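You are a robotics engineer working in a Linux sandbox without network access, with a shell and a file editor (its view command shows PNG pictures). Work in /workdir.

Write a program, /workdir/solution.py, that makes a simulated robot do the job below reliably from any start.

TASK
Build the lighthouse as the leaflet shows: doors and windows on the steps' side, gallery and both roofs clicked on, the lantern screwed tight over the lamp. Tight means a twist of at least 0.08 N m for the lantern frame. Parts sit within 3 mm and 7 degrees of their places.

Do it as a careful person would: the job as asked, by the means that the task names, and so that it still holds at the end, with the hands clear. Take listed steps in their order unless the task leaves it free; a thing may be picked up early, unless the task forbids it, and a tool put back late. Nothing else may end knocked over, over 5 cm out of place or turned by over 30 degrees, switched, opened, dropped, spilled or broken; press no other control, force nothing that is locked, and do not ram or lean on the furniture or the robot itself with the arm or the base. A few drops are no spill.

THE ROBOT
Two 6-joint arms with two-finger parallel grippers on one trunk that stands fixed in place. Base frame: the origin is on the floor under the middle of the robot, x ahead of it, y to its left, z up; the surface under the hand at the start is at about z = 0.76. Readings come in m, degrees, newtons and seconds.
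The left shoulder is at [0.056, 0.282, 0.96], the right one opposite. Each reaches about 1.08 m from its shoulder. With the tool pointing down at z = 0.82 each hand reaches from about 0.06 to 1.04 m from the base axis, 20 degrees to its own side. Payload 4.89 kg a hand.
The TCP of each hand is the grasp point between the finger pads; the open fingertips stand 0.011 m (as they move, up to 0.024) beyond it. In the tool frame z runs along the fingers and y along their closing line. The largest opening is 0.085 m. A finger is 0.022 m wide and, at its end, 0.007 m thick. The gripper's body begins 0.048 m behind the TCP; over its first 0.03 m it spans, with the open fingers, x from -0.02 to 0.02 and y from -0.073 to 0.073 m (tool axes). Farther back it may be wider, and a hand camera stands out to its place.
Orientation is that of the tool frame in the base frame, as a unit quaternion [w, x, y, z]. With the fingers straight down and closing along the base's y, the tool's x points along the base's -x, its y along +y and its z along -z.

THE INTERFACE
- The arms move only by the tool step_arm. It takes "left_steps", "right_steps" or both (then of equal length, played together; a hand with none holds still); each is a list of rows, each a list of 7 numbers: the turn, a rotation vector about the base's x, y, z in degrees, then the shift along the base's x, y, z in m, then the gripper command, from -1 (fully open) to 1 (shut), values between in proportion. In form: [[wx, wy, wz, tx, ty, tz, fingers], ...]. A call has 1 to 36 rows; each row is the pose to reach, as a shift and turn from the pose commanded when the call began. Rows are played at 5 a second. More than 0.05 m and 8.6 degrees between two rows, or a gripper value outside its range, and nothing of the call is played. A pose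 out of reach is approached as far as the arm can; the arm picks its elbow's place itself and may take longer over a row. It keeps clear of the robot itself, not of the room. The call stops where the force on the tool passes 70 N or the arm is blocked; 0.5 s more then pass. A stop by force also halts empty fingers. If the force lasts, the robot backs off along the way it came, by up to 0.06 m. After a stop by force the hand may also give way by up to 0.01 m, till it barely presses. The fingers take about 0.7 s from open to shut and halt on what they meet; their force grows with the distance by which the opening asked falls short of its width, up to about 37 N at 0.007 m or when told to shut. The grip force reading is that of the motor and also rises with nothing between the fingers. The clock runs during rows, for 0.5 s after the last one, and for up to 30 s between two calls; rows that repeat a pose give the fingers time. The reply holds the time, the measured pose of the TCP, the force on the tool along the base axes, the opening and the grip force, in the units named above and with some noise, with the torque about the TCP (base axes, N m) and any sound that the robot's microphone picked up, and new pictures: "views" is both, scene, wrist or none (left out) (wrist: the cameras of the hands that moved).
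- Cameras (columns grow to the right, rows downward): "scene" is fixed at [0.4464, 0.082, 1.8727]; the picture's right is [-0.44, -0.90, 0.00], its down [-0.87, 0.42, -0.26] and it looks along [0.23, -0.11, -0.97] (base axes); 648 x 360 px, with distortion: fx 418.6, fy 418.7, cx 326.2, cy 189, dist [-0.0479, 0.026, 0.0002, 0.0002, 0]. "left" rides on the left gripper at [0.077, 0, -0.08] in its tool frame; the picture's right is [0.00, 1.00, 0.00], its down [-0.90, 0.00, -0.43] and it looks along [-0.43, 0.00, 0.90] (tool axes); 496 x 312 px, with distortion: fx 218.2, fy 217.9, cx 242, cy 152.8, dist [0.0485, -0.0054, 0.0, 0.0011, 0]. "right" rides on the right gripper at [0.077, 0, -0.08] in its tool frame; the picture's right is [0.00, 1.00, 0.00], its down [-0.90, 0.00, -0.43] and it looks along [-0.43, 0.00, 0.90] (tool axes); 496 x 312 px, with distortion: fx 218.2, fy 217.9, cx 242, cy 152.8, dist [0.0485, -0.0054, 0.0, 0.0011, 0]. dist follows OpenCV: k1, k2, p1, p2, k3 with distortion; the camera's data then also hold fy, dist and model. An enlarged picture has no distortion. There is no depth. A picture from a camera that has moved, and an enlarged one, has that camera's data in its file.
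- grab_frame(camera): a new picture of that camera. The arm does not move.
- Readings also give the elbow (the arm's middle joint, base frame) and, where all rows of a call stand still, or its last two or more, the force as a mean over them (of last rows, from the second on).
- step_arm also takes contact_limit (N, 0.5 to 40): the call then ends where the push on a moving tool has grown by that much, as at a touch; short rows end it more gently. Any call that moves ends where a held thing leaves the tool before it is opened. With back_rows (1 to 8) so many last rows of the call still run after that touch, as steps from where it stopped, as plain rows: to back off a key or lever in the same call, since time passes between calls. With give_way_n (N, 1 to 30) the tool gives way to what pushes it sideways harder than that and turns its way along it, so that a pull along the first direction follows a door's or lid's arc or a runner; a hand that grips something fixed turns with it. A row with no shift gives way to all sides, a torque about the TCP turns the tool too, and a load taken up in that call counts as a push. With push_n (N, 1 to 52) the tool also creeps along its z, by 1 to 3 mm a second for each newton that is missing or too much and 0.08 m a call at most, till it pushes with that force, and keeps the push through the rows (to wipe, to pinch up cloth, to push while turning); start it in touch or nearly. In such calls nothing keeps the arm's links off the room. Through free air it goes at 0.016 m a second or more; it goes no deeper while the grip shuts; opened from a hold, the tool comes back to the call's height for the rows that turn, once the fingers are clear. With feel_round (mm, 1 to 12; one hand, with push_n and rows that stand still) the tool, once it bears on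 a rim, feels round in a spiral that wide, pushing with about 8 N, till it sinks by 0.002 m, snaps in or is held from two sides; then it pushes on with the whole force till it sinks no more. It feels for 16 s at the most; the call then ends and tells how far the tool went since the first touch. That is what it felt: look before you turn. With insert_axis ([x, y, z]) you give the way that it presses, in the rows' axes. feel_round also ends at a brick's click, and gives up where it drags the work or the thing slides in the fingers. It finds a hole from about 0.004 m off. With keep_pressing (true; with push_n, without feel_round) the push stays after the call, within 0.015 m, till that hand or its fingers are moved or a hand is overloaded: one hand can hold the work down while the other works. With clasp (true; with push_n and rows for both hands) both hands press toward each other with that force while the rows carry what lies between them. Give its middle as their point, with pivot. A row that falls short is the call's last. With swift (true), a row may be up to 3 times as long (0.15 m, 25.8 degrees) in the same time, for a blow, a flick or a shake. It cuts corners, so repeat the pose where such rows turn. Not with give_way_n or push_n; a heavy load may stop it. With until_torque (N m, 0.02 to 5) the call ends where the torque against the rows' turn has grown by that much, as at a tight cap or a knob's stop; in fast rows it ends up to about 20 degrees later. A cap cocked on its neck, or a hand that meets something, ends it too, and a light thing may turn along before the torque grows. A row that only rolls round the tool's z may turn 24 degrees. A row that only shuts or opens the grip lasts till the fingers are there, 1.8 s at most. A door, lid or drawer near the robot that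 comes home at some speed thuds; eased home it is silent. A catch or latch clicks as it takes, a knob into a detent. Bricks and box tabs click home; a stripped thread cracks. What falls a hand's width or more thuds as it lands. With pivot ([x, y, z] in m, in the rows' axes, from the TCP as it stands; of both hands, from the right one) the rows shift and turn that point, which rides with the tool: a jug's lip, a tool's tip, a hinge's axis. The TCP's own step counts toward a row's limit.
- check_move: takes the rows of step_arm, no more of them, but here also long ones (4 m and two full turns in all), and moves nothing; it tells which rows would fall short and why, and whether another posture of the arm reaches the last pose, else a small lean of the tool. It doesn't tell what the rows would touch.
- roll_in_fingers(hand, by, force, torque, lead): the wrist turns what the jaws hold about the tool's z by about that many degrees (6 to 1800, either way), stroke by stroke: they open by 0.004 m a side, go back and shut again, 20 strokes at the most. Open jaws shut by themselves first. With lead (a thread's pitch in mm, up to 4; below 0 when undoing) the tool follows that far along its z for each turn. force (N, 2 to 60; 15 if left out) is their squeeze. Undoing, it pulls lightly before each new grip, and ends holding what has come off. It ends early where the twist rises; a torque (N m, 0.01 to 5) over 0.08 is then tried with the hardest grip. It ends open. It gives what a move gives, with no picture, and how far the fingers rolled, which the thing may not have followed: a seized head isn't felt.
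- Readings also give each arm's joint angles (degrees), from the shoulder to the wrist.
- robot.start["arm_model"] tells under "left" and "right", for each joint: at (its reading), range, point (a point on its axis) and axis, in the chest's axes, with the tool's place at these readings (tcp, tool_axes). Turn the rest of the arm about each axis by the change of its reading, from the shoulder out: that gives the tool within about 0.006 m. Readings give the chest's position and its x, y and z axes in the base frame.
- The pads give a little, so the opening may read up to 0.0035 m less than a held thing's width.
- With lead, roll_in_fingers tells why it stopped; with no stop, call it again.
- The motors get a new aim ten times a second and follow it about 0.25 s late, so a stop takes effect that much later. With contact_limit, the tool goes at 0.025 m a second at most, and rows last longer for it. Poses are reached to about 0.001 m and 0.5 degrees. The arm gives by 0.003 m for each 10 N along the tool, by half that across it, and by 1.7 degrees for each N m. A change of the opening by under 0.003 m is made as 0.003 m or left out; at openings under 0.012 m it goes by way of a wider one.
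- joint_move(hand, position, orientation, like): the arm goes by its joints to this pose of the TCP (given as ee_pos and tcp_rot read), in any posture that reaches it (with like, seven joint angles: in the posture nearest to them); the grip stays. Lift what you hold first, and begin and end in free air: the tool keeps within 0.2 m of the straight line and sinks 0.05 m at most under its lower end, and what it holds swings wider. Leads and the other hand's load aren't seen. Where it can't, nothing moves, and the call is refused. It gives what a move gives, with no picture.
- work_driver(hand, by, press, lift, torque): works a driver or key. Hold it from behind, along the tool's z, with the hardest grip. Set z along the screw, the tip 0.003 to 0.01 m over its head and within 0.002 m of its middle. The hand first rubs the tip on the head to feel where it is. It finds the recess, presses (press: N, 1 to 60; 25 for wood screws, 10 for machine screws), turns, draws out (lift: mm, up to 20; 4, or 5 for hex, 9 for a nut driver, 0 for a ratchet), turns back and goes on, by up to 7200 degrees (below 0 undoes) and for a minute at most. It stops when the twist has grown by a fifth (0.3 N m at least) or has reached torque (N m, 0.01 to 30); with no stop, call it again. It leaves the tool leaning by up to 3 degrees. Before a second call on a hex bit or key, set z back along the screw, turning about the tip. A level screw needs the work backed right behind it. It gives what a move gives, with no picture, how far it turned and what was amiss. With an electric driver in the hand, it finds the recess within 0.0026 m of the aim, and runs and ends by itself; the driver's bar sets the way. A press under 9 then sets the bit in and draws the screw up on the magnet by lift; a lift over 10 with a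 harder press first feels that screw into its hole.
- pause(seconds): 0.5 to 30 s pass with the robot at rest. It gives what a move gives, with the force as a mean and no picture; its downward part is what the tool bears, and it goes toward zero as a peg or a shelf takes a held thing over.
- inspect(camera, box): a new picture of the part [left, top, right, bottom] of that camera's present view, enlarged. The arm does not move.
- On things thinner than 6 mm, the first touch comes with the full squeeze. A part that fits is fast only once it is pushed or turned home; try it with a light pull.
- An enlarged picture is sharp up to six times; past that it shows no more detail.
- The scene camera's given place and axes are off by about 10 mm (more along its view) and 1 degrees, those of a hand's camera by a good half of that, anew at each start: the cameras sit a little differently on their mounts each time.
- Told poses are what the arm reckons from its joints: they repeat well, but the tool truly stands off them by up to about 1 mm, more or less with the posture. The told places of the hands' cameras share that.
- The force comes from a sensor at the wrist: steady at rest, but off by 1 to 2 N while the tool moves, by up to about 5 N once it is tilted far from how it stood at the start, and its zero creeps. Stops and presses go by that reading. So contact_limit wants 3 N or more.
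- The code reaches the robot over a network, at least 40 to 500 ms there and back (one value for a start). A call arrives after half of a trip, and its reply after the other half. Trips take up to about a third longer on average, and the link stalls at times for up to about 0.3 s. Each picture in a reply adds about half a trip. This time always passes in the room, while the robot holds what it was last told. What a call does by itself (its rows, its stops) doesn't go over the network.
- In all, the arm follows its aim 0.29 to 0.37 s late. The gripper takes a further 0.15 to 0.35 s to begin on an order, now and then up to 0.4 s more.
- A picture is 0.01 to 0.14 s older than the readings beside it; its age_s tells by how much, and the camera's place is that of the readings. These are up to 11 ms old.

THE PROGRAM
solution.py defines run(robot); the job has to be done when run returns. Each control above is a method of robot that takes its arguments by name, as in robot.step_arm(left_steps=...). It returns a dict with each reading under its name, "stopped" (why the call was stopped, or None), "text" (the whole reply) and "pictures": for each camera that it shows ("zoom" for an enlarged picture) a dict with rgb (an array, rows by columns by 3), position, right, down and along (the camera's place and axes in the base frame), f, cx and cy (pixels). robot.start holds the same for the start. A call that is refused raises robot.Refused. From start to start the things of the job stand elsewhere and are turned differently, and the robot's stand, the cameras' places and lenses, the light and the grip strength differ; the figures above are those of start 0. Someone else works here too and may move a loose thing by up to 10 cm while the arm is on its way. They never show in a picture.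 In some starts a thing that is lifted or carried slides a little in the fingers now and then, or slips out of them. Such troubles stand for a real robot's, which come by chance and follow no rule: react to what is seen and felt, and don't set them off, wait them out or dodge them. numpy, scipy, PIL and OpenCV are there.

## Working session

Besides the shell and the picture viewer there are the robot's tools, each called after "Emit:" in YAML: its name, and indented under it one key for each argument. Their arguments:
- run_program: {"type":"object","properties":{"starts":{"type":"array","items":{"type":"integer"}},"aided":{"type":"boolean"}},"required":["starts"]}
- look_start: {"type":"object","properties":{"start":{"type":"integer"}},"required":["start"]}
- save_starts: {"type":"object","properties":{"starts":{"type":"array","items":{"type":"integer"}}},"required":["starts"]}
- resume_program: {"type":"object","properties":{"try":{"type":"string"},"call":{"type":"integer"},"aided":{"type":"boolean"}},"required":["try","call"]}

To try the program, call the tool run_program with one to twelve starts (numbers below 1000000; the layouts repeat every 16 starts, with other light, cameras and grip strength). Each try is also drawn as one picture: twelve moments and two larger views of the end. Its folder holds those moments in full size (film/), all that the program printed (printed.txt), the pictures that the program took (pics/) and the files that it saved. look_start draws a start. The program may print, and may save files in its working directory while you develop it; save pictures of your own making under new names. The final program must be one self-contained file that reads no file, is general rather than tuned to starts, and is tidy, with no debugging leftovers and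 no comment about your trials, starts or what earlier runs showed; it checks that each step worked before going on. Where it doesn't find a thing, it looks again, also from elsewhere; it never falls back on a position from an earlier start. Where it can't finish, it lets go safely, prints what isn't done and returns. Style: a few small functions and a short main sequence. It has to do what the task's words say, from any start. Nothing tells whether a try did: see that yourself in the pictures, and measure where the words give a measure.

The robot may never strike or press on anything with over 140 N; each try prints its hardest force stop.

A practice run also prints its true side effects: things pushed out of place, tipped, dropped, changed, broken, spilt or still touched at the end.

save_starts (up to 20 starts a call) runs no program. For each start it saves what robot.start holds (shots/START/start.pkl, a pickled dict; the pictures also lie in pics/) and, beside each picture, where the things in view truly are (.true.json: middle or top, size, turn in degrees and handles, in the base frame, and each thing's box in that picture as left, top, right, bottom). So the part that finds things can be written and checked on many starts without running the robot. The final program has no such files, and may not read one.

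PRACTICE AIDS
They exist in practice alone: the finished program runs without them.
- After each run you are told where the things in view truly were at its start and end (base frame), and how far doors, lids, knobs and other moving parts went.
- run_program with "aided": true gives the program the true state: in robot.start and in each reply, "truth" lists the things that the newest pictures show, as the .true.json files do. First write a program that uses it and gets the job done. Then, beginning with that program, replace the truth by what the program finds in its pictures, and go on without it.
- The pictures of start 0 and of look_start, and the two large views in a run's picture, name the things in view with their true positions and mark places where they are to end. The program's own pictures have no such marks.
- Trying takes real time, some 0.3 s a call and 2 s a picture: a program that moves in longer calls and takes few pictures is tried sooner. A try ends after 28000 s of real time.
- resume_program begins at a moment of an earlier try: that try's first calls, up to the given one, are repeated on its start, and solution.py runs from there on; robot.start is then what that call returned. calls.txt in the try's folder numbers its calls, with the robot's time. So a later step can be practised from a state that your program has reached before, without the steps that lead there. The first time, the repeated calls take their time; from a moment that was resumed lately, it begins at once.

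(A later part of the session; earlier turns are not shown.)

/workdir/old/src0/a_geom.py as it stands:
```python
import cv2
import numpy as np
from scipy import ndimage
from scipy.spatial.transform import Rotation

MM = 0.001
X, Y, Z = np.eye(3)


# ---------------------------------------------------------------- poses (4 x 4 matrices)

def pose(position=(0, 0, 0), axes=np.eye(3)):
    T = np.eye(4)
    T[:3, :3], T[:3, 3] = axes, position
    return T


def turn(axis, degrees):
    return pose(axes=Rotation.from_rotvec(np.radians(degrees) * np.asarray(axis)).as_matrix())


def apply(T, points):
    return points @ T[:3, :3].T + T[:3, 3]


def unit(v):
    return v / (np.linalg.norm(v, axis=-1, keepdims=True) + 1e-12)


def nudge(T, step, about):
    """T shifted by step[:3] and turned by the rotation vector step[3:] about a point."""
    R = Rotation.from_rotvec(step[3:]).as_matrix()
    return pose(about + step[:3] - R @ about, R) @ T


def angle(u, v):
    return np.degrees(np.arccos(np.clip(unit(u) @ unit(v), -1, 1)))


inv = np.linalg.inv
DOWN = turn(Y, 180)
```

```bash
cd /workdir && cat src/a_geom.py src/b_shape.py src/c_parts.py
```

```text
"""Builds the model lighthouse in the leaflet's order.

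Shapes of the parts are fitted to the hand cameras' pictures, which are first calibrated on the rock.
Each part is found, stood up if need be, set in its place by touch, and looked at again.
"""
from collections import Counter
from functools import lru_cache
from itertools import product

import cv2
import numpy as np
from scipy.ndimage import gaussian_filter, maximum_filter1d
from scipy.spatial import ConvexHull
from scipy.spatial.transform import Rotation

MM = 0.001
X, Y, Z = np.eye(3)
inv, norm = np.linalg.inv, np.linalg.norm
chance = np.random.default_rng(0)


class Mishap(Exception):
    """A step did not work."""


# ---------------------------------------------------------------- poses (4 x 4 matrices, or stacks of them)

def pose(position=(0, 0, 0), axes=np.eye(3)):
    T = np.zeros((*np.broadcast_shapes(np.shape(position)[:-1], axes.shape[:-2]), 4, 4))
    T[..., :3, :3], T[..., :3, 3], T[..., 3, 3] = axes, position, 1
    return T


def turn(axis, degrees=1):
    return pose(axes=Rotation.from_rotvec(np.multiply.outer(degrees, axis), degrees=True).as_matrix())


def rotation(T):
    """The rotation vector of a pose, in degrees."""
    return Rotation.from_matrix(T[..., :3, :3]).as_rotvec(degrees=True)


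def apply(T, points):
    if np.ndim(points) == 1:
        return T[..., :3, :3] @ points + T[..., :3, 3]
    return points @ T[..., :3, :3].swapaxes(-1, -2) + T[..., None, :3, 3]


def unit(v):
    return v / (norm(v, axis=-1, keepdims=True) + 1e-12)


def angle(u, v):
    return np.degrees(np.arccos(np.clip((unit(u) * unit(v)).sum(-1), -1, 1)))


def raised(T, height):
    return pose(np.multiply.outer(height, Z)) @ T


def about(centre, degrees):
    """A turn about the vertical through a point."""
    return pose(centre) @ turn(Z, degrees) @ pose(-centre)


def nudge(T, shift, spin, pivot):
    """T shifted, and turned by a rotation vector (radians) about a point of its own."""
    centre = apply(T, pivot)
    return pose(centre + shift, Rotation.from_rotvec(spin).as_matrix()) @ pose(-centre) @ T


def yaw(T):
    return np.degrees(np.arctan2(T[..., 1, 0], T[..., 0, 0]))


def tilt(T):
    return angle(Z, T[..., :3, 2])


def level(T):
    return pose(T[:3, 3]) @ turn(Z, yaw(T))


def leaning(axis):
    """The rotation vector (degrees) that tips the vertical onto an axis."""
    return unit(np.cross(Z, axis)) * angle(Z, axis)[..., None]


DOWN = turn(Y, 180)


def tool_pose(terms):
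    """The pose of a tool from its six terms: x, y, z, lean about x and y, azimuth."""
    terms = np.asarray(terms, float)
    return pose(terms[..., :3]) @ turn(terms[..., 3:] * (1, 1, 0)) @ turn(Z, terms[..., 5]) @ DOWN


def tool_terms(T):
    lean = leaning(-T[:3, 2])
    return np.r_[T[:3, 3], lean[:2], yaw(turn(-lean) @ T @ DOWN)]


# ---------------------------------------------------------------- shapes

PAINTS = "wnrkyspc"  # white, navy, red, black, yellow, stone, pale wood, cloth


def polygon(sides, phase=0.0):
    a = (np.arange(sides) + phase) * 2 * np.pi / sides
    return np.c_[np.cos(a), np.sin(a)]


SQUARE, OCTAGON, ROUND = polygon(4, 0.5) * np.sqrt(2), polygon(8, 0.5) / np.cos(np.pi / 8), polygon(36)


def loft(outline, profile, paints, at=(0, 0, 0), twist=0):
    """A solid in mm: the outline scaled to each (rx, [ry,] z) of the profile, one paint a band."""
    rings = np.array([apply(turn(Z, twist * p[-1]), np.c_[outline * p[:-1], np.full(len(outline), p[-1])])
                      for p in profile])
    bands = [np.resize([PAINTS.index(c) for c in band], len(outline)) for band in paints]
    return (rings + at) * MM, np.resize(bands, (len(profile) - 1, len(outline)))


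def post(outline, size, height, paint, at=(0, 0, 0), chamfer=0):
    size = np.broadcast_to(size, 2)
    profile = [(0, 0), (*size, 0), (*size, height - chamfer), (*(size - chamfer), height), (0, height)]
    return loft(outline, profile if chamfer else profile[:3] + profile[4:], paint, at)


def ring(inner, outer, low, high, paint):
    return loft(ROUND, [(inner, low), (outer, low), (outer, high), (inner, high), (inner, low)], paint)


class Shape:
    """The faces of some solids, with points spread over the faces and along the edges."""

    def __init__(self, solids):
        quads, paints, pairs, ends = [], [], [], []
        for rings, paint in solids:
            beside = np.roll(rings, -1, axis=1)
            face = sum(map(len, quads)) + np.arange(paint.size).reshape(paint.shape)
            quads.append(np.stack([rings[:-1], beside[:-1], beside[1:], rings[1:]], 2).reshape(-1, 4, 3))
            paints.append(paint.ravel())
            pairs += [np.stack([face, np.roll(face, 1, axis)], -1).reshape(-1, 2) for axis in (0, 1)]
            ends += [quads[-1][:, [0, 1]], quads[-1][:, [3, 0]]]
        quads, self.paint, pairs, ends = map(np.concatenate, (quads, paints, pairs, ends))
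        area = np.cross(quads[:, 2] - quads[:, 0], quads[:, 3] - quads[:, 1])
        self.normal = unit(area)
        self.triangles = np.concatenate([quads[:, :3], quads[:, [0, 2, 3]]])
        self.solids = [rings.reshape(-1, 3) for rings, _ in solids]
        self.hull = ConvexHull(np.concatenate(self.solids))
        self.corners = self.hull.points[self.hull.vertices]
        self.middle = (self.corners.min(0) + self.corners.max(0)) / 2
        self.radius = norm(self.corners - self.middle, axis=1).max()
        self.spread_over_faces(quads, norm(area, axis=1))
        self.spread_along_edges(ends, pairs)

    def spread_over_faces(self, quads, area, count=1000):
        self.face = np.searchsorted(np.cumsum(area) / area.sum(), np.arange(0.5, count) * 0.618034 % 1)
        u, v = chance.random((2, count, 1))
        a, b, c, d = quads[self.face].swapaxes(0, 1)
        low, high = norm(a - b, axis=1)[:, None], norm(c - d, axis=1)[:, None]
        v = v * (low + high) / (low + np.sqrt(low ** 2 + v * (high ** 2 - low ** 2)))
        self.skin = (1 - v) * ((1 - u) * a + u * b) + v * ((1 - u) * d + u * c)

    def spread_along_edges(self, ends, pairs):
        along = ends[:, 1] - ends[:, 0]
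        length = np.cumsum(norm(along, axis=1))
        place = np.arange(0.3 * MM, length[-1], self.radius / 28)
        edge = np.searchsorted(length, place)
        self.tangent, self.sides = unit(along[edge]), pairs[edge]
        self.edge_points = ends[edge, 1] - (length[edge] - place)[:, None] * self.tangent
        normals, paints = self.normal[self.sides], self.paint[self.sides]
        bend = angle(normals[:, 0], normals[:, 1])
        self.crisp = (bend > 32) | (paints[:, 0] != paints[:, 1])
        halo = self.edge_points + 4 * MM * unit(normals.sum(1))
        outside = (halo @ self.hull.equations[:, :3].T + self.hull.equations[:, 3]).max(1) > MM
        pick = np.searchsorted(np.cumsum(bend * outside) / (bend * outside).sum(), np.arange(0.5, 500) * 0.618034 % 1)
        self.halo, self.halo_edge, self.halo_weight = halo[pick], pick, 1 / bend[pick]


def hidden(points, triangles):
    """Which points lie behind a triangle, seen from the origin."""
    facing = triangles[np.linalg.det(triangles) < -1e-12]
    weights = inv(facing.swapaxes(1, 2)).astype(np.float32) @ points.T.astype(np.float32)
    behind = weights.sum(1) > 1 + 0.8 * MM / norm(points, axis=1)
    return ((weights.min(1) > 0) & behind).any(0)


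# ---------------------------------------------------------------- the kit and the hand (mm)

class Part(Shape):
    """A part of the kit. Its origin is the middle of its foot; doors and windows face its -y.

    base, seat: what it sits on, and its x and z on the rock. entry: how far above the seat it meets the base.
    widths: across the jaws, for even turns over half a round. band: between which heights it can be gripped.
    alike: in how many turns it looks nearly the same. ways: in how many turns it is right.
    """

    def __init__(self, name, solids, base=None, seat=(0, 0), entry=0, widths=(), band=(0, 0), alike=1, ways=1, clicks=False):
        super().__init__(solids)
        self.name, self.base, self.seat = name, base, pose(np.array([seat[0], 0, seat[1]]) * MM)
        self.entry, self.widths, self.band = entry * MM, np.array(widths) * MM, np.array(band) * MM
        self.alike, self.ways, self.clicks = alike, ways, clicks
        self.squat = bool(2 * self.middle[2] < 1.15 * min(self.widths, default=0))


def opening(x, y, z, half, height, paint):
    """A door or window: a frame of that paint round a navy pane."""
    return [post(SQUARE, (half, 1.5), height, paint, (x, y + 1.5, z)),
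            post(SQUARE, (half - 1.5, 0.5), height - 3, "n", (x, y + 0.3, z + 1.5))]


def peg(z, half=8, height=12, outline=SQUARE, x=0):
    return post(outline, half, height, "p", (x, 0, z), 2)


def socket(half, paint, x=0):
    return post(SQUARE, half, 0.2, paint, (x, 0, -0.05))


def drum(name, foot, top, phase, top_peg, base, z):
    profile = [(0, 0), *zip(np.linspace(foot, top, 9), np.linspace(0, 52, 9)), (0, 52)]
    body = loft(polygon(36, phase / 10), profile, ["w", *["n" * 9 + "w" * 9] * 8, "w"], twist=2.77)
    solids = [body, top_peg, socket(8.3, "w"), *opening(0, -(foot + top) / 2 - 1.1, 17.2, 6.15, 17.4, "r")]
    return Part(name, solids, base, (-40, z), 12, [foot + top] * 12, (20, 42), alike=2)


BOARD = Part("board", [post(SQUARE, (120, 155), 9, "p")])
ROCK = Part("rock", [
    loft(np.sign(polygon(48)) * abs(polygon(48)) ** 0.77,
         [(0, 0), (99.4, 59.7, 0), (100.4, 62.8, 6.1), (98, 61.4, 16.5), (90.3, 56.2, 24), (0, 24)], "s"),
    peg(24, x=-40), *[post(polygon(16), 4, 11, "p", (x, 0, 24), 1.6) for x in (32, 58)],
    post(SQUARE, (11, 12.6), 24.6, "w", (-40, -46.6, 0)), post(SQUARE, (11, 4.2), 11.8, "w", (-40, -62, 0))], alike=2)
COTTAGE = Part("cottage", [
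    post(SQUARE, (28, 20), 30, "w"), peg(30, 6, 8), socket(4.3, "w", -13), socket(4.3, "w", 13),
    *opening(-12, -21.3, 0.5, 6.6, 20.6, "w"), *opening(12, -21.3, 11, 7, 14, "r")],
    ROCK, (45, 24), 11, (40, 56), (6, 28), alike=2)
ROOF = Part("cottage roof", [loft(SQUARE, [(0, 0), (31, 24, 0), (31, 24, 8), (31, 0.01, 24.9)], "r")],
            COTTAGE, (45, 54), 8, (48, 62), (2, 8), ways=2, clicks=True)
PLINTH = Part("plinth", [
    loft(OCTAGON, [(0, 0), (28.3, 0), (28.3, 25), (28.3, 30), (0, 30)], "rrww"), peg(30), socket(8.3, "r"),
    *opening(0, -29.5, 1.4, 7, 21.3, "w")], ROCK, (-40, 24), 12, [56.6] * 4, (7, 28), alike=8)
WIDE = drum("wide drum", 26.6, 23.35, 90.5, peg(52), PLINTH, 54)
MIDDLE = drum("middle drum", 23.35, 20.05, 54.5, peg(52), WIDE, 106)
NARROW = drum("narrow drum", 20.05, 16.75, 18.5, peg(52, 7, 10, ROUND), MIDDLE, 158)
GALLERY = Part("gallery", [
    loft(ROUND, [(0, 10), (7.3, 10), (7.3, 0), (17, 0), (27.5, 11), (27.5, 20), (8.6, 20), (8.6, 13), (0, 13)], "wwwwkkkk"),
    ring(8.6, 11.2, 20, 26, "y"), ring(25.7, 26.7, 28.2, 29.2, "k")],
    NARROW, (-40, 210), 10, [55] * 12, (8, 20), ways=24, clicks=True)
LAMP = Part("lamp", [loft(polygon(24), [(0, 0), (7.2, 0), (8, 0.8), (8, 23.2), (7.2, 24), (3, 24), (5.4, 28.1),
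                                        (4.6, 31.9), (0.5, 37.4), (0, 37.4)], "yyyyywwww")],
            GALLERY, (-40, 223), 13, [16] * 12, (15, 23), ways=24)
FRAME = Part("lantern frame", [ring(12.1, 16.5, 0, 8, "r"), ring(12.1, 16.5, 31, 36, "r")],
             GALLERY, (-40, 230), 14, [33] * 12, (13, 35), ways=24)
CAP = Part("pointed roof", [loft(ROUND, [(0, 5), (17, 5), (17, 0), (20.45, 0), (20.45, 10), (4.2, 23.5), (2.2, 26.9),
                                         (4.2, 30.7), (0.5, 37.7), (0, 37.7)], "k")],
           FRAME, (-40, 261), 5, [41] * 12, (2, 10), ways=24, clicks=True)
LEAFLET_ORDER = COTTAGE, ROOF, PLINTH, WIDE, MIDDLE, NARROW, GALLERY, LAMP, FRAME, CAP

OPEN, PAD = 85 * MM, 11 * MM  # the widest opening; half a finger's width


def fingertips(width):
    """How far the fingertips stand beyond the TCP at an opening."""
    return np.sqrt((57.15 * MM) ** 2 - (width / 2 - 5.3 * MM) ** 2) - 32.6 * MM


@lru_cache(None)
def gripper(millimetres):
    """The gripper with its camera at an opening, in the tool frame."""
    tip, half = fingertips(millimetres * MM) / MM, millimetres / 2
    fingers = [post(SQUARE, size, height, "k", (0, side * (half + out), tip - back)) for side in (-1, 1)
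               for size, height, out, back in (((11, 3.7), 37.5, 3.7, 37.5), ((7.5, 3.5), 33, 11, 37.5), ((19, 12), 20, 15, 57))]
    links = post(SQUARE, (20, max(half + 31, 62)), 50, "k", (0, 0, -98))
    return Shape([*fingers, links, post(OCTAGON, 42, 130, "k", (0, 0, -202)), post(SQUARE, (80, 22), 37, "k", (25, 0, -115))])
```

```bash
cd /workdir && cat src/d_see.py src/e_site.py
```

```text
# ---------------------------------------------------------------- pictures

WOOD = 190, 165, 120  # how the boards look in the light in which the paints look like this:
COLOURS = [("w", 234, 234, 230), ("w", 198, 194, 186), ("w", 160, 141, 123), ("n", 29, 30, 70), ("n", 60, 59, 85),
           ("r", 190, 40, 35), ("r", 120, 51, 40), ("k", 29, 32, 28), ("k", 47, 45, 38), ("y", 169, 119, 20),
           ("y", 208, 174, 79), ("s", 128, 121, 107), ("p", 208, 187, 140), ("p", 145, 119, 82), ("c", 15, 61, 122)]
RIM, THING = len(PAINTS), 2 * len(PAINTS)  # a shot's maps: each paint; the same mixed with the last; anything on the table


def tones(rgb):
    """Colours on a scale on which a change of light is a shift."""
    rgb = np.asarray(rgb, np.float32)
    return np.log((rgb + 10) / (320 - rgb))


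def wood_tone(rgb):
    pixels = tones(rgb[::4, ::4]).reshape(-1, 3)
    woody = pixels[abs(pixels[:, 0] - pixels[:, 2] - 0.92) < 0.38]
    return np.median(np.r_[woody, [tones(WOOD)]], 0)


def paint_shares(rgb, wood):
    """For each paint, how likely each pixel is to show it, in a light that gives wood this tone."""
    contrasts = np.float32([[10, 0, 1.1], [-10, -10, 1.1], [0, 10, 1.1]])
    features = (tones(rgb) - wood + tones(WOOD)) @ contrasts
    shares = np.zeros((len(PAINTS), *rgb.shape[:2]), np.float32)
    for paint, *colour in COLOURS:
        shares[PAINTS.index(paint)] += (1 + ((features - tones(colour) @ contrasts) ** 2).sum(-1) / 4) ** -3
    return shares / shares.sum(0)


def told_place(picture):
    axes = np.column_stack([picture[name] for name in ("right", "down", "along")])
    return pose(picture["position"], Rotation.from_matrix(axes).as_matrix())


class Shot:
    """An enlarged picture. mount, shared by a camera's shots, corrects its told place.

    screens are shapes, with their poses, that may stand in the way; those nearer than depth are blanked out.
    """

    def __init__(self, picture, mount, wood, screens=(), depth=np.inf):
        self.f, self.centre = picture["f"], np.float32([picture["cx"], picture["cy"]])
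        self.told, self.mount = told_place(picture), mount
        self.rgb = cv2.GaussianBlur(picture["rgb"].astype(np.float32), (0, 0), 0.8)
        self.size, self.screens = np.array(self.rgb.shape[1::-1]), np.zeros((0, 3, 3))
        blank = np.pad(np.zeros(self.size[::-1] - 2, np.uint8), 1, constant_values=1)
        for shape, T in screens:
            triangles = apply(inv(self.camera) @ T, shape.triangles)
            outlines = self.pixels(triangles)
            matter = (outlines.max(1) > 0).all(1) & (outlines.min(1) < self.size).all(1) & (np.linalg.det(triangles) < 0)
            self.screens = np.concatenate([self.screens, apply(self.camera, triangles[matter])])
            for outline in outlines[matter & (triangles[..., 2].min(1) > 0.01) & (triangles[..., 2].max(1) < depth)]:
                cv2.fillConvexPoly(blank, outline.astype(np.int32), 1)
        shares = paint_shares(self.rgb, wood)
        thing = 1 - sum(shares[PAINTS.index(paint)] for paint in "spc")
        self.shares = np.r_[shares, (shares + thing) / 2, [thing]] - 2 * blank

    @property
    def camera(self):
        return self.told @ self.mount

    def pixels(self, points):
        """Where points, given in the camera's frame, appear."""
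        return points[..., :2] * (self.f / np.maximum(points[..., 2:], 0.01)) + self.centre

    def sees(self, points, shape, T):
        """Which points of a shape at T, both in the camera's frame, are in plain view."""
        pixels = self.pixels(points)
        inside = ((pixels > 3) & (pixels < self.size - 4)).all(-1)
        return inside & ~hidden(points, np.concatenate([apply(T, shape.triangles), apply(inv(self.camera), self.screens)]))

    def share(self, paint, pixels):
        """The share of a paint at pixels; less 2 where the picture ends or is screened."""
        u, v = (np.clip(pixels[..., i] + 0.5, 0, int(self.size[i]) - 1).astype(np.int32) for i in (0, 1))
        return self.shares.take((paint * self.size[1] + v) * self.size[0] + u)


# ---------------------------------------------------------------- searching pictures by colour

def likeness(shape, shots, poses, count=150):
    """For each pose, how far the shape's paints show within its outline and end there (up to 1)."""
    skin, face, halo, edge = shape.skin[:count], shape.face[:count], shape.halo[:count], shape.halo_edge[:count]
    shown, seen = np.zeros((2, 2, len(poses)))
    for shot in shots:
        T = (inv(shot.camera) @ poses).astype(np.float32)
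        eye = -(T[:, None, :3, 3] @ T[:, :3, :3])[:, 0]
        front, *sides = [eye @ np.float32(shape.normal[faces].T) - np.float32(shape.normal[faces] * points).sum(1)
                         for faces, points in [(face, skin), *((s, shape.edge_points[edge]) for s in shape.sides[edge].T)]]
        outline = (sides[0] * sides[1] < 0) * np.float32(shape.halo_weight[:count])
        for i, (points, faces, weight) in enumerate([(skin, face, front.clip(0)), (halo, shape.sides[edge, 0], outline)]):
            share = shot.share(shape.paint[faces] + i * RIM, shot.pixels(apply(T, np.float32(points))))
            weight = weight * (share >= 0) / (weight.sum(1, keepdims=True) + 1e-9)
            shown[i] += (weight * share).sum(1)
            seen[i] += weight.sum(1)
    return shown[0] / (seen[0] + 0.2) - 0.8 * (shown[1] + 0.05) / (seen[1] + 0.1)


def evolve(shape, shots, poses, spread, swing, rounds=9):
    """The best pose, and its likeness, among ever smaller changes (m, degrees) of the best ones so far."""
    for size in 0.75 ** np.arange(rounds):
        best = poses[np.argsort(-likeness(shape, shots, poses))[:20]]
        shift, spin = chance.normal(size=(2, 200, 3)) * chance.uniform(0.2, 1, (2, 200, 1)) * size
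        poses = np.concatenate([best, nudge(best.repeat(10, 0), shift * spread, np.radians(spin * swing), shape.middle)])
    scores = likeness(shape, shots, poses, 500)
    return scores.max(), poses[scores.argmax()]


def resting(shape, places, attitudes=np.eye(4)):
    """Poses of a shape that rests on these places in these attitudes, turned at random."""
    T = pose(axes=(turn(Z, chance.uniform(0, 360, len(places))) @ attitudes)[:, :3, :3])
    lowest = (T[:, 2, :3] @ shape.corners.T).min(1)
    return pose(places - apply(T, shape.middle) * (1, 1, 0) - np.outer(lowest, Z)) @ T


def any_attitudes(part, count):
    """Standing, leaning, lying and, for a squat part, overturned attitudes, at random."""
    tilts = np.array([(0, 0)] * 3 + [(0, 35)] * 2 + [(87, 95)] * 2 + [(120, 180)] * part.squat)
    return turn(X, chance.uniform(*chance.choice(tilts, count).T)) @ turn(Z, chance.uniform(0, 360, count))


def scattered(shape, T, spread, swing, count=400):
    """Poses at random round T (m, degrees)."""
    shift, spin = chance.normal(size=(2, count, 3))
    return nudge(T, shift * spread, np.radians(spin * swing), shape.middle)


# ---------------------------------------------------------------- fitting a shape to the edges in pictures

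def visible_edges(shot, shape, T):
    """Edge points in view: index, place and direction across in the picture, paints before and after."""
    T = inv(shot.camera) @ T
    points = apply(T, shape.edge_points)
    front = np.einsum("nsk,nk->ns", shape.normal[shape.sides] @ T[:3, :3].T, points) < 0
    index = np.flatnonzero((front[:, 0] != front[:, 1]) | (front[:, 0] & shape.crisp))
    index = index[shot.sees(points[index], shape, T)]
    pixels = shot.pixels(points[index])
    along = unit(shot.pixels(points[index] + 0.1 * MM * shape.tangent[index] @ T[:3, :3].T) - pixels)
    return index, pixels, along[:, ::-1] * (-1, 1), np.where(front[index], shape.paint[shape.sides[index]], -1)


def match_edges(shot, shape, T, reach):
    """Looks across each visible edge, as far as reach, for the edge in the picture, and says how clear it is."""
    index, pixels, across, paints = visible_edges(shot, shape, T)
    if not len(index):
        return index, pixels, across, np.zeros(0)
    span = max(reach * shot.f / norm(apply(T, shape.middle) - shot.camera[:3, 3]), 2)
    steps = np.arange(-int(span) - 2, int(span) + 3)
    line = pixels[:, None] + steps[:, None] * across[:, None]
    lines = [np.float32(line + side * across[:, None, ::-1] * (-1, 1)) for side in (-1.5, 0, 1.5)]
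    colour = np.sqrt(np.mean([cv2.remap(shot.rgb, at, None, cv2.INTER_LINEAR, None, cv2.BORDER_REPLICATE) for at in lines], 0) + 10)
    slope = norm(colour[:, 2:] - colour[:, :-2], axis=2)
    before, here, after = slope[:, :-2], slope[:, 1:-1], slope[:, 2:]
    score = (here >= before) * (here > after) * here ** 2 / (here ** 2 + 0.35 ** 2)
    for side, shift in ((0, -2.5), (1, 2.5)):
        share = shot.share(paints[:, side, None], line[:, 2:-2] + shift * across[:, None]) % 2
        score *= np.where(paints[:, side, None] < 0, 1, 0.3 + 0.7 * np.minimum(2.5 * share, 1))
    rows, best = np.arange(len(index)), (score * np.exp(-(steps[2:-2] / span) ** 2) * here ** 0.25).argmax(1)
    before, here, after = before[rows, best], here[rows, best], after[rows, best]
    offset = steps[2:-2][best] + np.clip((after - before) / (4 * here - 2 * before - 2 * after + 1e-6), -0.5, 0.5)
    return index, pixels + offset[:, None] * across, across, score[rows, best]


def edge_errors(shot, shape, T, match):
    """How far matched edges lie off (m), and how that changes with the shape's and the camera's pose."""
    index, found, across, _ = match
    world = apply(T, shape.edge_points[index])
    points = apply(inv(shot.camera), world)
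    error = ((shot.pixels(points) - found) * across).sum(1) * points[:, 2] / shot.f
    push = np.c_[across, -(across * points[:, :2]).sum(1) / points[:, 2]]
    push_world = push @ shot.camera[:3, :3].T
    return error, np.c_[push_world, np.cross(world - apply(T, shape.middle), push_world), -push, -np.cross(points, push)]


def weighed(shots, shape, T, matches, slack):
    """The errors of all matches, their slopes, and weights that fall off beyond the slack."""
    error, slopes = map(np.concatenate, zip(*[edge_errors(shot, shape, T, m) for shot, m in zip(shots, matches)]))
    return error, slopes, np.concatenate([m[3] for m in matches]) / (1 + (error / slack) ** 2)


def fit(shape, shots, T, reaches=(4, 2.5, 1.5, 1, 0.7), fixed=()):
    """The pose near T at which the shape's edges meet the pictures'. fixed: shifts (0-2) and turns (3-5) to leave out."""
    damping = np.diag(np.repeat([0.2, 0.2 * shape.radius ** 2], 3) + 1e9 * np.isin(range(6), fixed))
    for reach in np.multiply(reaches, MM):
        matches = [match_edges(shot, shape, T, reach) for shot in shots]
        for _ in range(3):
            error, slopes, weight = weighed(shots, shape, T, matches, 0.4 * reach)
            J = slopes[:, :6]
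            step = np.linalg.solve(J.T * weight @ J + damping, -J.T @ (weight * error))
            T = nudge(T, step[:3], step[3:], shape.middle)
    return T


def agreement(shape, shots, T):
    """For each edge point that should be in view, how well the pictures show it there (0 to 1)."""
    slack = max(0.5 * MM, norm((shots[0].camera - T)[:3, 3]) / 420)
    return weighed(shots, shape, T, [match_edges(shot, shape, T, 2 * slack) for shot in shots], slack)[2]


def evidence(shape, shots, T):
    """How well edges and paints bear a pose out, from about 0 to 1."""
    edges = agreement(shape, shots, T)
    return (edges.sum() / (len(edges) + 20) + likeness(shape, shots, T[None], 500)[0]) / 2


def front_found(shape, shots, T):
    """Of the turns in which a shape looks alike, the one that shows its front, and its lead over the next."""
    turns = [fit(shape, shots, T @ turn(Z, 360 * i / shape.alike), (2, 1, 0.7)) for i in range(shape.alike)]
    votes = np.array([(agreement(shape, shots, T) - 0.35).sum() for T in turns] + [-np.inf])
    return turns[votes.argmax()], votes.max() - np.sort(votes)[-2]


def locate(shape, shots, poses, reaches=(4, 2.5, 1.5, 1, 0.7)):
    """The pose that explains the pictures best, searched from these poses along three different axes."""
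    rivals = []
    while len(poses) > 20 and len(rivals) < 3:
        rivals.append(fit(shape, shots, evolve(shape, shots, poses, 5 * MM, 18, 7)[1], reaches))
        poses = poses[angle(poses[:, :3, 2], rivals[-1][:3, 2]) > 45]
    return max(rivals, key=lambda T: evidence(shape, shots, T) - tilt(T) / 4000)


def refit(shape, shots, starts, fixed=()):
    """The best of the fits from several poses."""
    fits = [fit(shape, shots, T, (6, 4, 2.5, 1.5, 1, 0.7), fixed) for T in starts]
    return max(fits, key=lambda T: evidence(shape, shots, T))


def fit_mount(shape, shots, poses):
    """Corrects the camera's mount so that a shape's poses, fitted shot by shot, become one, and returns that."""
    matches = [match_edges(shot, shape, T, MM) for shot, T in zip(shots, poses)]
    T, mount = poses[0], shots[0].mount
    for slack in np.geomspace(20 * MM, 0.4 * MM, 10):
        error, J, weight = weighed(shots, shape, T, matches, slack)
        step = np.linalg.solve(J.T * weight @ J + 1e-6 * np.eye(12), -J.T @ (weight * error))
        T = nudge(T, step[:3], step[3:6], shape.middle)
        mount[:] = mount @ nudge(np.eye(4), step[6:9], step[9:], np.zeros(3))
    return T


# ---------------------------------------------------------------- the table and what stands on it

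class Site:
    """Where the boards, the rock and the parts are, which parts are in place, and which are clicked or screwed on."""

    def __init__(self):
        self.table, self.boards, self.poses, self.built, self.fast = 0.76, [], {}, [], set()
        self.missed = []  # parts, with the points at which a close look did not find them

    def things(self, *but):
        return [(BOARD, T) for T in self.boards] + [(part, T) for part, T in self.poses.items() if part not in but]

    def loose(self):
        return [part for part in LEAFLET_ORDER if part not in self.built]

    def middle(self, part):
        return apply(self.poses[part], part.middle)

    def back(self):
        """The x behind which the leaflet and the rest of the table's things begin."""
        return 15 * MM + max((apply(T, shape.corners)[:, 0].max() for shape, T in self.things(*LEAFLET_ORDER)), default=0.7)

    def seat(self, part):
        """A part's place: on its base, and turned like the rock."""
        T = self.poses[ROCK] @ part.seat
        T[:2, 3] = (self.poses[part.base] @ inv(part.base.seat) @ part.seat)[:2, 3]
        return T

    def twist(self, part):
        period = 360 / part.ways
        return (yaw(inv(self.poses[ROCK]) @ self.poses[part]) + period / 2) % period - period / 2

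    def is_seated(self, part, above=2.5 * MM):
        """Whether a part stands in its place, or at most so far above it."""
        off = inv(self.seat(part)) @ self.poses[part]
        square = tilt(off) < 4 and (part.ways > 2 or abs(self.twist(part)) < 6)
        return square and norm(off[:2, 3]) < 2.5 * MM and -3 * MM < off[2, 3] < above


class Ground:
    """A site's heights, spread sideways by each of some margins. Behind and beside its things it is taken to rise."""

    CELL, MARGINS = 2 * MM, (0, 1, 2, 4, 7, 12)

    def __init__(self, site, *but, rise=1.37):
        x, y = np.arange(650)[:, None] * self.CELL, np.arange(-500, 500) * self.CELL
        sides = [T[1, 3] + side * (shape.radius + 0.08) for shape, T in site.things() for side in (-1, 1)] or [0]
        rise = rise * np.maximum(np.minimum(x - site.back(), 0.21), np.clip(np.maximum(min(sides) - y, y - max(sides)), 0, 0.065))
        for part in site.poses.keys() & LEAFLET_ORDER:
            cv2.circle(rise, self.cells(site.middle(part)).tolist(), int(part.radius / self.CELL) + 10, 0, -1)
        height = np.float32(site.table + rise)
        solids = [apply(T, solid) for shape, T in site.things(*but) for solid in shape.solids]
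        tops = np.zeros_like(height)
        for solid in sorted(solids, key=lambda solid: solid[:, 2].max()):
            cv2.fillConvexPoly(tops, cv2.convexHull(self.cells(solid)), solid[:, 2].max())
        discs = [cv2.getStructuringElement(cv2.MORPH_ELLIPSE, (2 * margin + 1,) * 2) for margin in self.MARGINS]
        self.maps = np.array([cv2.dilate(np.maximum(height, tops), disc) for disc in discs])

    def cells(self, points):
        return np.clip(points[..., 1::-1] / self.CELL + (500.5, 0.5), 0, (999, 649)).astype(np.int32)

    def heights(self, points):
        """The height under each point, for each margin."""
        cells = self.cells(points)
        return self.maps[:, cells[..., 1], cells[..., 0]]

    def clearance(self, points):
        """How far each set of points stands above the ground, for each margin."""
        return (points[..., 2] - self.heights(points)).min(-1)

    def under(self, points):
        return np.c_[points[:, :2], self.heights(points)[0]]
```

```bash
cd /workdir && cat src/f_arm.py src/g_find.py
```

```text
# ---------------------------------------------------------------- an arm

GAP, APPROACH = 10 * MM, 55 * MM  # the jaws open by GAP round a part, and come straight from APPROACH away
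REACH = 0.803  # from the shoulder to the forearm's end, with the elbow a little bent
BALL = 0.065 * np.r_[[-Z], *(np.c_[polygon(12) * np.cos(a), np.full(12, -np.sin(a))] for a in (0, 0.5, 1))]


def posture(side, T):
    """For tool poses: middles of the wrist and forearm, the arm's heading, the wrist's roll, and the arm's stretch."""
    shoulder, wrist = np.array([0.06, 0.42 * side, 0.96]), apply(T, -0.242 * Z)
    x, y, _ = np.moveaxis(wrist - shoulder, -1, 0)
    heading = np.degrees(np.arctan2(y, x) + side * np.arcsin(np.minimum(0.134 / np.hypot(x, y), 1)))
    across = turn(Z, heading)[..., :3, 1]
    ahead = unit(np.cross(T[..., :3, 2], across))
    roll = np.degrees(np.arctan2(-(ahead * T[..., :3, 1]).sum(-1), -(ahead * T[..., :3, 0]).sum(-1)))
    knuckle = wrist - 0.1 * ahead
    forearm = knuckle + 0.127 * side * across
    middles = [wrist, knuckle, *(forearm + share * (shoulder - forearm) for share in (0, 0.12, 0.24, 0.36))]
    return np.stack(middles, -2), heading, roll, norm(forearm - shoulder, axis=-1)


@lru_cache(None)
def gripper_points(*openings):
    shapes = [gripper(millimetres) for millimetres in openings]
    return np.concatenate([points for shape in shapes for points in (*shape.solids, shape.edge_points[::3], shape.skin[:250])])


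class Arm:
    """An arm with its gripper and camera. part is what it holds, hold that part's pose in the tool frame."""

    def __init__(self, robot, site, name, side):
        self.robot, self.site, self.name, self.side, self.readings = robot, site, name, side, robot.start
        self.lens = robot.start["pictures"][name]
        self.eye, self.mount, self.woods = inv(self.tool) @ told_place(self.lens), np.eye(4), []
        self.opening, self.part, self.hold, self.sounds, self.sightings = OPEN, None, None, "", []

    @property
    def tool(self):
        w, x, y, z = self.readings[f"{self.name}_tcp_rot"]
        return pose(self.readings[f"{self.name}_ee_pos"], Rotation.from_quat([x, y, z, w]).as_matrix())

    @property
    def width(self):
        return self.readings[f"{self.name}_gripper_width"]

    @property
    def held(self):
        return self.tool @ self.hold

    def terms(self, T):
        """A pose's terms, with the azimuth wound as the wrist is."""
        terms, (_, heading, roll, _) = tool_terms(T), posture(self.side, T)
        terms[5] += 360 * round((heading + roll - terms[5]) / 360)
        return terms

    def body(self, poses, points):
        """Where the arm's lower links, and some points of the tool frame, are at each pose."""
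        links = posture(self.side, poses)[0][:, :, None] + BALL
        return np.concatenate([apply(poses, points), links.reshape(len(poses), 6 * len(BALL), 3)], 1)

    def reaches(self, poses):
        _, _, roll, stretch = posture(self.side, poses)
        return (abs(roll) < 165) & (stretch > 0.26) & (stretch < REACH) & (tilt(poses) > 124)

    def room(self, ground, poses, width):
        """By how many margins the arm is clear at each pose, with the jaws round this width; 0 where it can't get."""
        able, room = self.reaches(poses), np.zeros(len(poses))
        if able.any():
            points = self.body(poses[able], gripper_points(round(width / MM), round((width + GAP) / MM)))
            room[able] = (ground.clearance(points) > 0.6 * MM).sum(0)
        return room

    def play(self, poses, **options):
        """Plays tool poses as rows, and returns why they were cut short, if they were."""
        for first in range(0, len(poses), 20):
            some, start, width = poses[first:first + 20], self.tool, self.width
            fingers = np.full(len(some), 1 - 2 * self.opening / OPEN)
            rows = np.c_[rotation(some @ inv(start)), some[:, :3, 3] - start[:3, 3], fingers].round(5)
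            try:
                self.readings = self.robot.step_arm(**{f"{self.name}_steps": rows.tolist()}, **options)
            except self.robot.Refused as refusal:
                raise Mishap(f"a move was refused: {refusal}")
            self.sounds += self.readings["text"].partition("heard:")[2].partition("\n")[0]
            stopped = self.readings["stopped"] or ""
            if self.part and self.opening == 0 and ("left the tool" in stopped or self.width < min(width / 2, 8 * MM)):
                self.site.poses.pop(self.part)
                self.part = None
                raise Mishap("it slipped out of the fingers")
            if stopped:
                return stopped

    def follow(self, waypoints, step=0.035, **options):
        """Goes straight from waypoint to waypoint (tool terms), and comes to rest."""
        terms = np.array([self.terms(self.tool), *waypoints])
        change = np.diff(terms, axis=0)
        rows = np.maximum(norm(change[:, :3], axis=1) / step, (norm(change[:, 3:5], axis=1) + abs(change[:, 5])) / 8)
        rows = np.r_[0, rows.cumsum()]
        marks = np.r_[np.linspace(0, rows[-1], int(rows[-1]) + 2)[1:], rows[-1], rows[-1]]
        return self.play(tool_pose(np.column_stack([np.interp(marks, rows, column) for column in terms.T])), **options)

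    def move(self, goal, step=0.035, **options):
        return self.follow([self.terms(goal)], step, **options)

    def ease(self, goal):
        """Goes straight to a pose, where nothing should be met on the way."""
        if self.move(goal, 5 * MM, contact_limit=8) and norm((self.tool - goal)[:3, 3]) > 3 * MM:
            raise Mishap("something was in the way")

    def travel(self, goal):
        """Goes to a pose, or as close above it as is free, over whatever is in the way."""
        path = np.linspace(self.terms(self.tool), self.terms(goal), 80)
        points = gripper_points(round(self.width / MM), round(max(self.opening, self.width) / MM))
        if self.part:
            points = np.r_[points, apply(self.hold, np.r_[self.part.corners, self.part.skin[:100]])]
        ground = Ground(self.site, self.part)
        for _ in range(3):
            _, heading, _, stretch = posture(self.side, tool_pose(path))
            path[:, :3] -= apply(turn(Z, heading), X) * 1.15 * np.maximum(stretch - REACH, 0)[:, None]
            clear = ground.clearance(self.body(tool_pose(path), points))[-1]
            need = maximum_filter1d(path[:, 2] + np.maximum(0.018 - clear, 0), 3)
            path[:, 2] = np.minimum(np.maximum.accumulate(need), np.maximum.accumulate(need[::-1])[::-1])
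        if self.follow(path) or norm(self.tool[:3, 3] - path[-1, :3]) > 0.01:
            raise Mishap(f"the {self.name} arm did not get where it was sent")

    def jaws(self, opening):
        self.opening = min(opening, OPEN)
        self.play(self.tool[None])

    def press(self, newtons):
        self.play(self.tool[None].repeat(7, 0), push_n=newtons, insert_axis=[0, 0, -1])

    def let_go(self):
        """Opens the jaws a little and draws them back."""
        if self.part:
            self.site.poses[self.part], self.part = self.held, None
        if self.opening == 0:
            self.jaws(self.width + GAP)
        self.move(self.tool @ pose(-APPROACH * Z), 0.015)

    def park(self):
        home = tool_pose([0.45, 0.48 * self.side, 1.08, 0, 0, 0])
        if norm((self.tool - home)[:3, 3]) > 0.02:
            self.travel(home)

    def viewpoint(self, target, distance, roll, lean=0):
        """A tool pose in reach from which the camera sees a point aslant. A lean (degrees) makes the view flatter."""
        changes = np.array(sorted(product(range(-30, 31, 10), range(-32, 33, 4)), key=lambda c: abs(c[0]) + 2 * abs(c[1])))
        azimuth = posture(self.side, pose(target) @ DOWN)[1] + roll + changes[:, 0]
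        seen = self.eye[:3, 3] + distance * apply(turn(Y, -33), Z)
        poses = pose(target) @ turn(Z, azimuth) @ DOWN @ turn(Y, -lean - changes[:, 1]) @ pose(-seen)
        return poses[self.reaches(poses).argmax()]

    def look(self, target=None, radius=np.inf, at=None):
        """A shot of the camera's whole view, or of a ball round a target. at is the part that is looked at."""
        size, f = np.array(self.lens["rgb"].shape[1::-1]), self.lens["f"]
        seen = Z if target is None else apply(inv(self.tool @ self.eye @ self.mount), target)
        span = size * np.clip(2 * f * radius / seen[2] / size[1], 1 / 6, 1)
        corner = np.clip(f * seen[:2] / seen[2] + (self.lens["cx"], self.lens["cy"]) - span / 2, 0, size - span)
        picture = self.robot.inspect(camera=self.name, box=np.r_[corner, corner + span].astype(int).tolist())["pictures"]["zoom"]
        screens = [(part, self.site.poses[part]) for part in self.site.built] + [(gripper(round(self.width / MM)), self.tool)]
        screens += [(self.part, self.held)] if self.part else []
        self.woods += [wood_tone(picture["rgb"])] if radius > 1 else []
        return Shot(picture, self.mount, np.mean(self.woods, 0), [screen for screen in screens if screen[0] is not at], seen[2])


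# ---------------------------------------------------------------- finding things

CALIBRATION_VIEWS = (125, -33), (60, -5), (0, 12), (-60, -5), (-125, -33)  # roll and lean


def view(arm, shape, target, radius, distance, roll, lean=0):
    arm.opening = OPEN
    arm.travel(arm.viewpoint(target, distance, roll, lean))
    return arm.look(target, radius, shape)


def lookout(arm, x, y, roll=0):
    """A wide shot of the table round a point, a little different each time."""
    return view(arm, None, np.array([x, y, arm.site.table]), np.inf, 0.42, roll + chance.uniform(-12, 12), -8)


def spot_rock(arm, x, y):
    site, shots = arm.site, [lookout(arm, x, y)]
    places = chance.uniform((x - 0.25, y - 0.35, site.table), (x + 0.25, y + 0.35, site.table), (5000, 3))
    score, site.poses[ROCK] = evolve(ROCK, shots, resting(ROCK, places), 15 * MM, 20 * Z)
    if score < 0.15:
        raise Mishap("the rock is not to be seen")


def calibrate(arm):
    """Finds how the camera sits on its mount, and just where the rock is, from five views of the rock."""
    site, rock = arm.site, arm.site.poses[ROCK]
    shots = [view(arm, ROCK, site.middle(ROCK), 0.11, 0.26, roll, lean) for roll, lean in CALIBRATION_VIEWS]
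    rivals = []
    for guess in (rock, rock @ turn(Z, 180)):
        arm.mount[:] = np.eye(4)
        rough = [evolve(ROCK, [shot], scattered(ROCK, guess, 12 * MM, 6 * Z), 8 * MM, 5 * Z)[1] for shot in shots]
        T = fit_mount(ROCK, shots, [fit(ROCK, [shot], T, (8, 5, 3, 2, 1), (3, 4)) for shot, T in zip(shots, rough)])
        for _ in range(3):
            T = fit_mount(ROCK, shots, [fit(ROCK, [shot], T, (3, 1.5, 1)) for shot in shots])
        rivals.append((agreement(ROCK, shots, T).mean(), T, arm.mount.copy()))
    score, T, arm.mount[:] = max(rivals, key=lambda rival: rival[0])
    if score < 0.3:
        raise Mishap("the views of the rock do not agree")
    site.poses[ROCK], site.table = level(T), T[2, 3]


def find_board(arm, shots):
    site = arm.site
    places = site.poses[ROCK][:3, 3] + chance.uniform((-0.2, 0.2, 0), (0.2, 0.5, 0), (1500, 3)) * (1, arm.side, 1)
    T = evolve(BOARD, shots, resting(BOARD, places), 25 * MM * (X + Y), 20 * Z)[1]
    T = fit(BOARD, shots, T, (15, 8, 5, 3, 2), (2, 3, 4))
    if likeness(BOARD, shots, T[None])[0] < 0.5:
        raise Mishap(f"the {arm.name} board is not to be seen")
    return T


def side_shots(arm):
    x, y, _ = arm.site.poses[ROCK][:3, 3]
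    return [lookout(arm, x - 0.02, y + 0.3 * arm.side, roll) for roll in (-55, 0, 55)]


def blots(site, part, shots, side):
    """Points on one side of the rock at which a part's paints stand out from the cloth, the boards and the stone."""
    x, y, z = site.poses[ROCK][:3, 3]
    xs, ys = np.arange(x - 0.35, site.back() + 0.1, 4 * MM), y + side * np.arange(-0.1, 0.7, 4 * MM)
    grid = np.stack(np.meshgrid(xs, ys, z + 0.022), -1)[:, :, 0]
    paints = np.flatnonzero(np.bincount(part.paint[part.face]) > 0.15 * len(part.face))
    shares = np.array([shot.share(np.r_[THING, paints][:, None, None], shot.pixels(apply(inv(shot.camera), grid))) for shot in shots])
    thing, *own = shares.clip(0).sum(0) / ((shares >= 0).sum(0) + 0.3)
    peaks = gaussian_filter(sum(own), part.widths.min() / 0.02) - gaussian_filter(thing, 11)
    peaks *= (xs < site.back() + 0.02) & (abs(ys - y) < 0.62)[:, None]
    points, least = [], max(0.4 * peaks.max(), 0.05)
    while len(points) < 5 and peaks.max() > least:
        points.append(grid.reshape(-1, 3)[peaks.argmax()])
        peaks[norm(grid - points[-1], axis=-1) < 0.05] = 0
    return points


def guesses(site, part, point, count):
    """Poses in which a part may rest near a point."""
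    places = Ground(site, *site.loose(), rise=0).under(point + chance.normal(size=(count, 3)) * 7 * MM)
    return resting(part, places, any_attitudes(part, count))


def sightings(arm, shots):
    """How well each loose part fits each thing on an arm's side: evidence, part and pose."""
    site, found = arm.site, []
    for part in site.loose():
        for point in blots(site, part, shots, arm.side):
            poses = guesses(site, part, point, 2000)
            T = locate(part, shots, poses[np.argsort(-likeness(part, shots, poses, 40))[:600]], (4, 2.5))
            misses = sum(other is part and norm(apply(T, part.middle) - at) < 0.025 for other, at in site.missed)
            found.append((evidence(part, shots, T) - 0.06 * misses, part, T))
    return found


def assign(site, arms):
    """Gives each loose part the likeliest of its sightings that no likelier one has taken."""
    taken = []
    for part in site.loose():
        site.poses.pop(part, None)
    for score, part, T in sorted(sum((arm.sightings for arm in arms), []), key=lambda sighting: -sighting[0]):
        middle = apply(T, part.middle)
        if part not in site.poses and score > 0.15 and all(norm(middle - other) > 0.03 for other in taken):
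            site.poses[part] = T
            taken.append(middle)


def examine(arm, part):
    """Finds just how a part lies, from three sides."""
    site, target = arm.site, arm.site.middle(part)
    rolls = np.array([125, 0, -125]) + chance.uniform(-25, 25)
    rolls = rolls if posture(arm.side, arm.tool)[2] > 0 else rolls[::-1]
    shots = [view(arm, part, target, part.radius + 0.018, 0.2, roll) for roll in rolls]
    poses = np.r_[guesses(site, part, target, 1500), scattered(part, site.poses[part], 4 * MM, 20)]
    T = locate(part, shots, poses)
    T, lead = front_found(part, shots, refit(part, shots, [T, *scattered(part, T, MM, 10, 8)]))
    if min(evidence(part, [shot], T) for shot in shots) < 0.25:
        del site.poses[part]
        site.missed.append((part, target))
        raise Mishap("it is not where it was seen")
    site.poses[part] = T
    if lead < 10 and tilt(T) < 45:
        raise Mishap("its front is not clear")


def measure(arm, part, T, fixed=(), around=None):
    """A part's pose near T, from one enlarged picture."""
    target, radius = (apply(T, part.middle), part.radius + 5 * MM) if around is None else (around, 0.045)
    shots, fixed = [arm.look(target, radius, part)], (*fixed, *[5] * (part.ways > 2))
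    free = ~np.isin(range(6), fixed)
    rough = evolve(part, shots, scattered(part, T, 3 * MM * free[:3], 6 * free[3:]), 2 * MM * free[:3], 4 * free[3:], 5)[1]
    T = refit(part, shots, [T, rough, *scattered(part, T, MM * free[:3], 4 * free[3:], 4)], fixed)
    if agreement(part, shots, T).mean() < 0.3:
        raise Mishap(f"the {part.name} is not where it should be")
    return T
```

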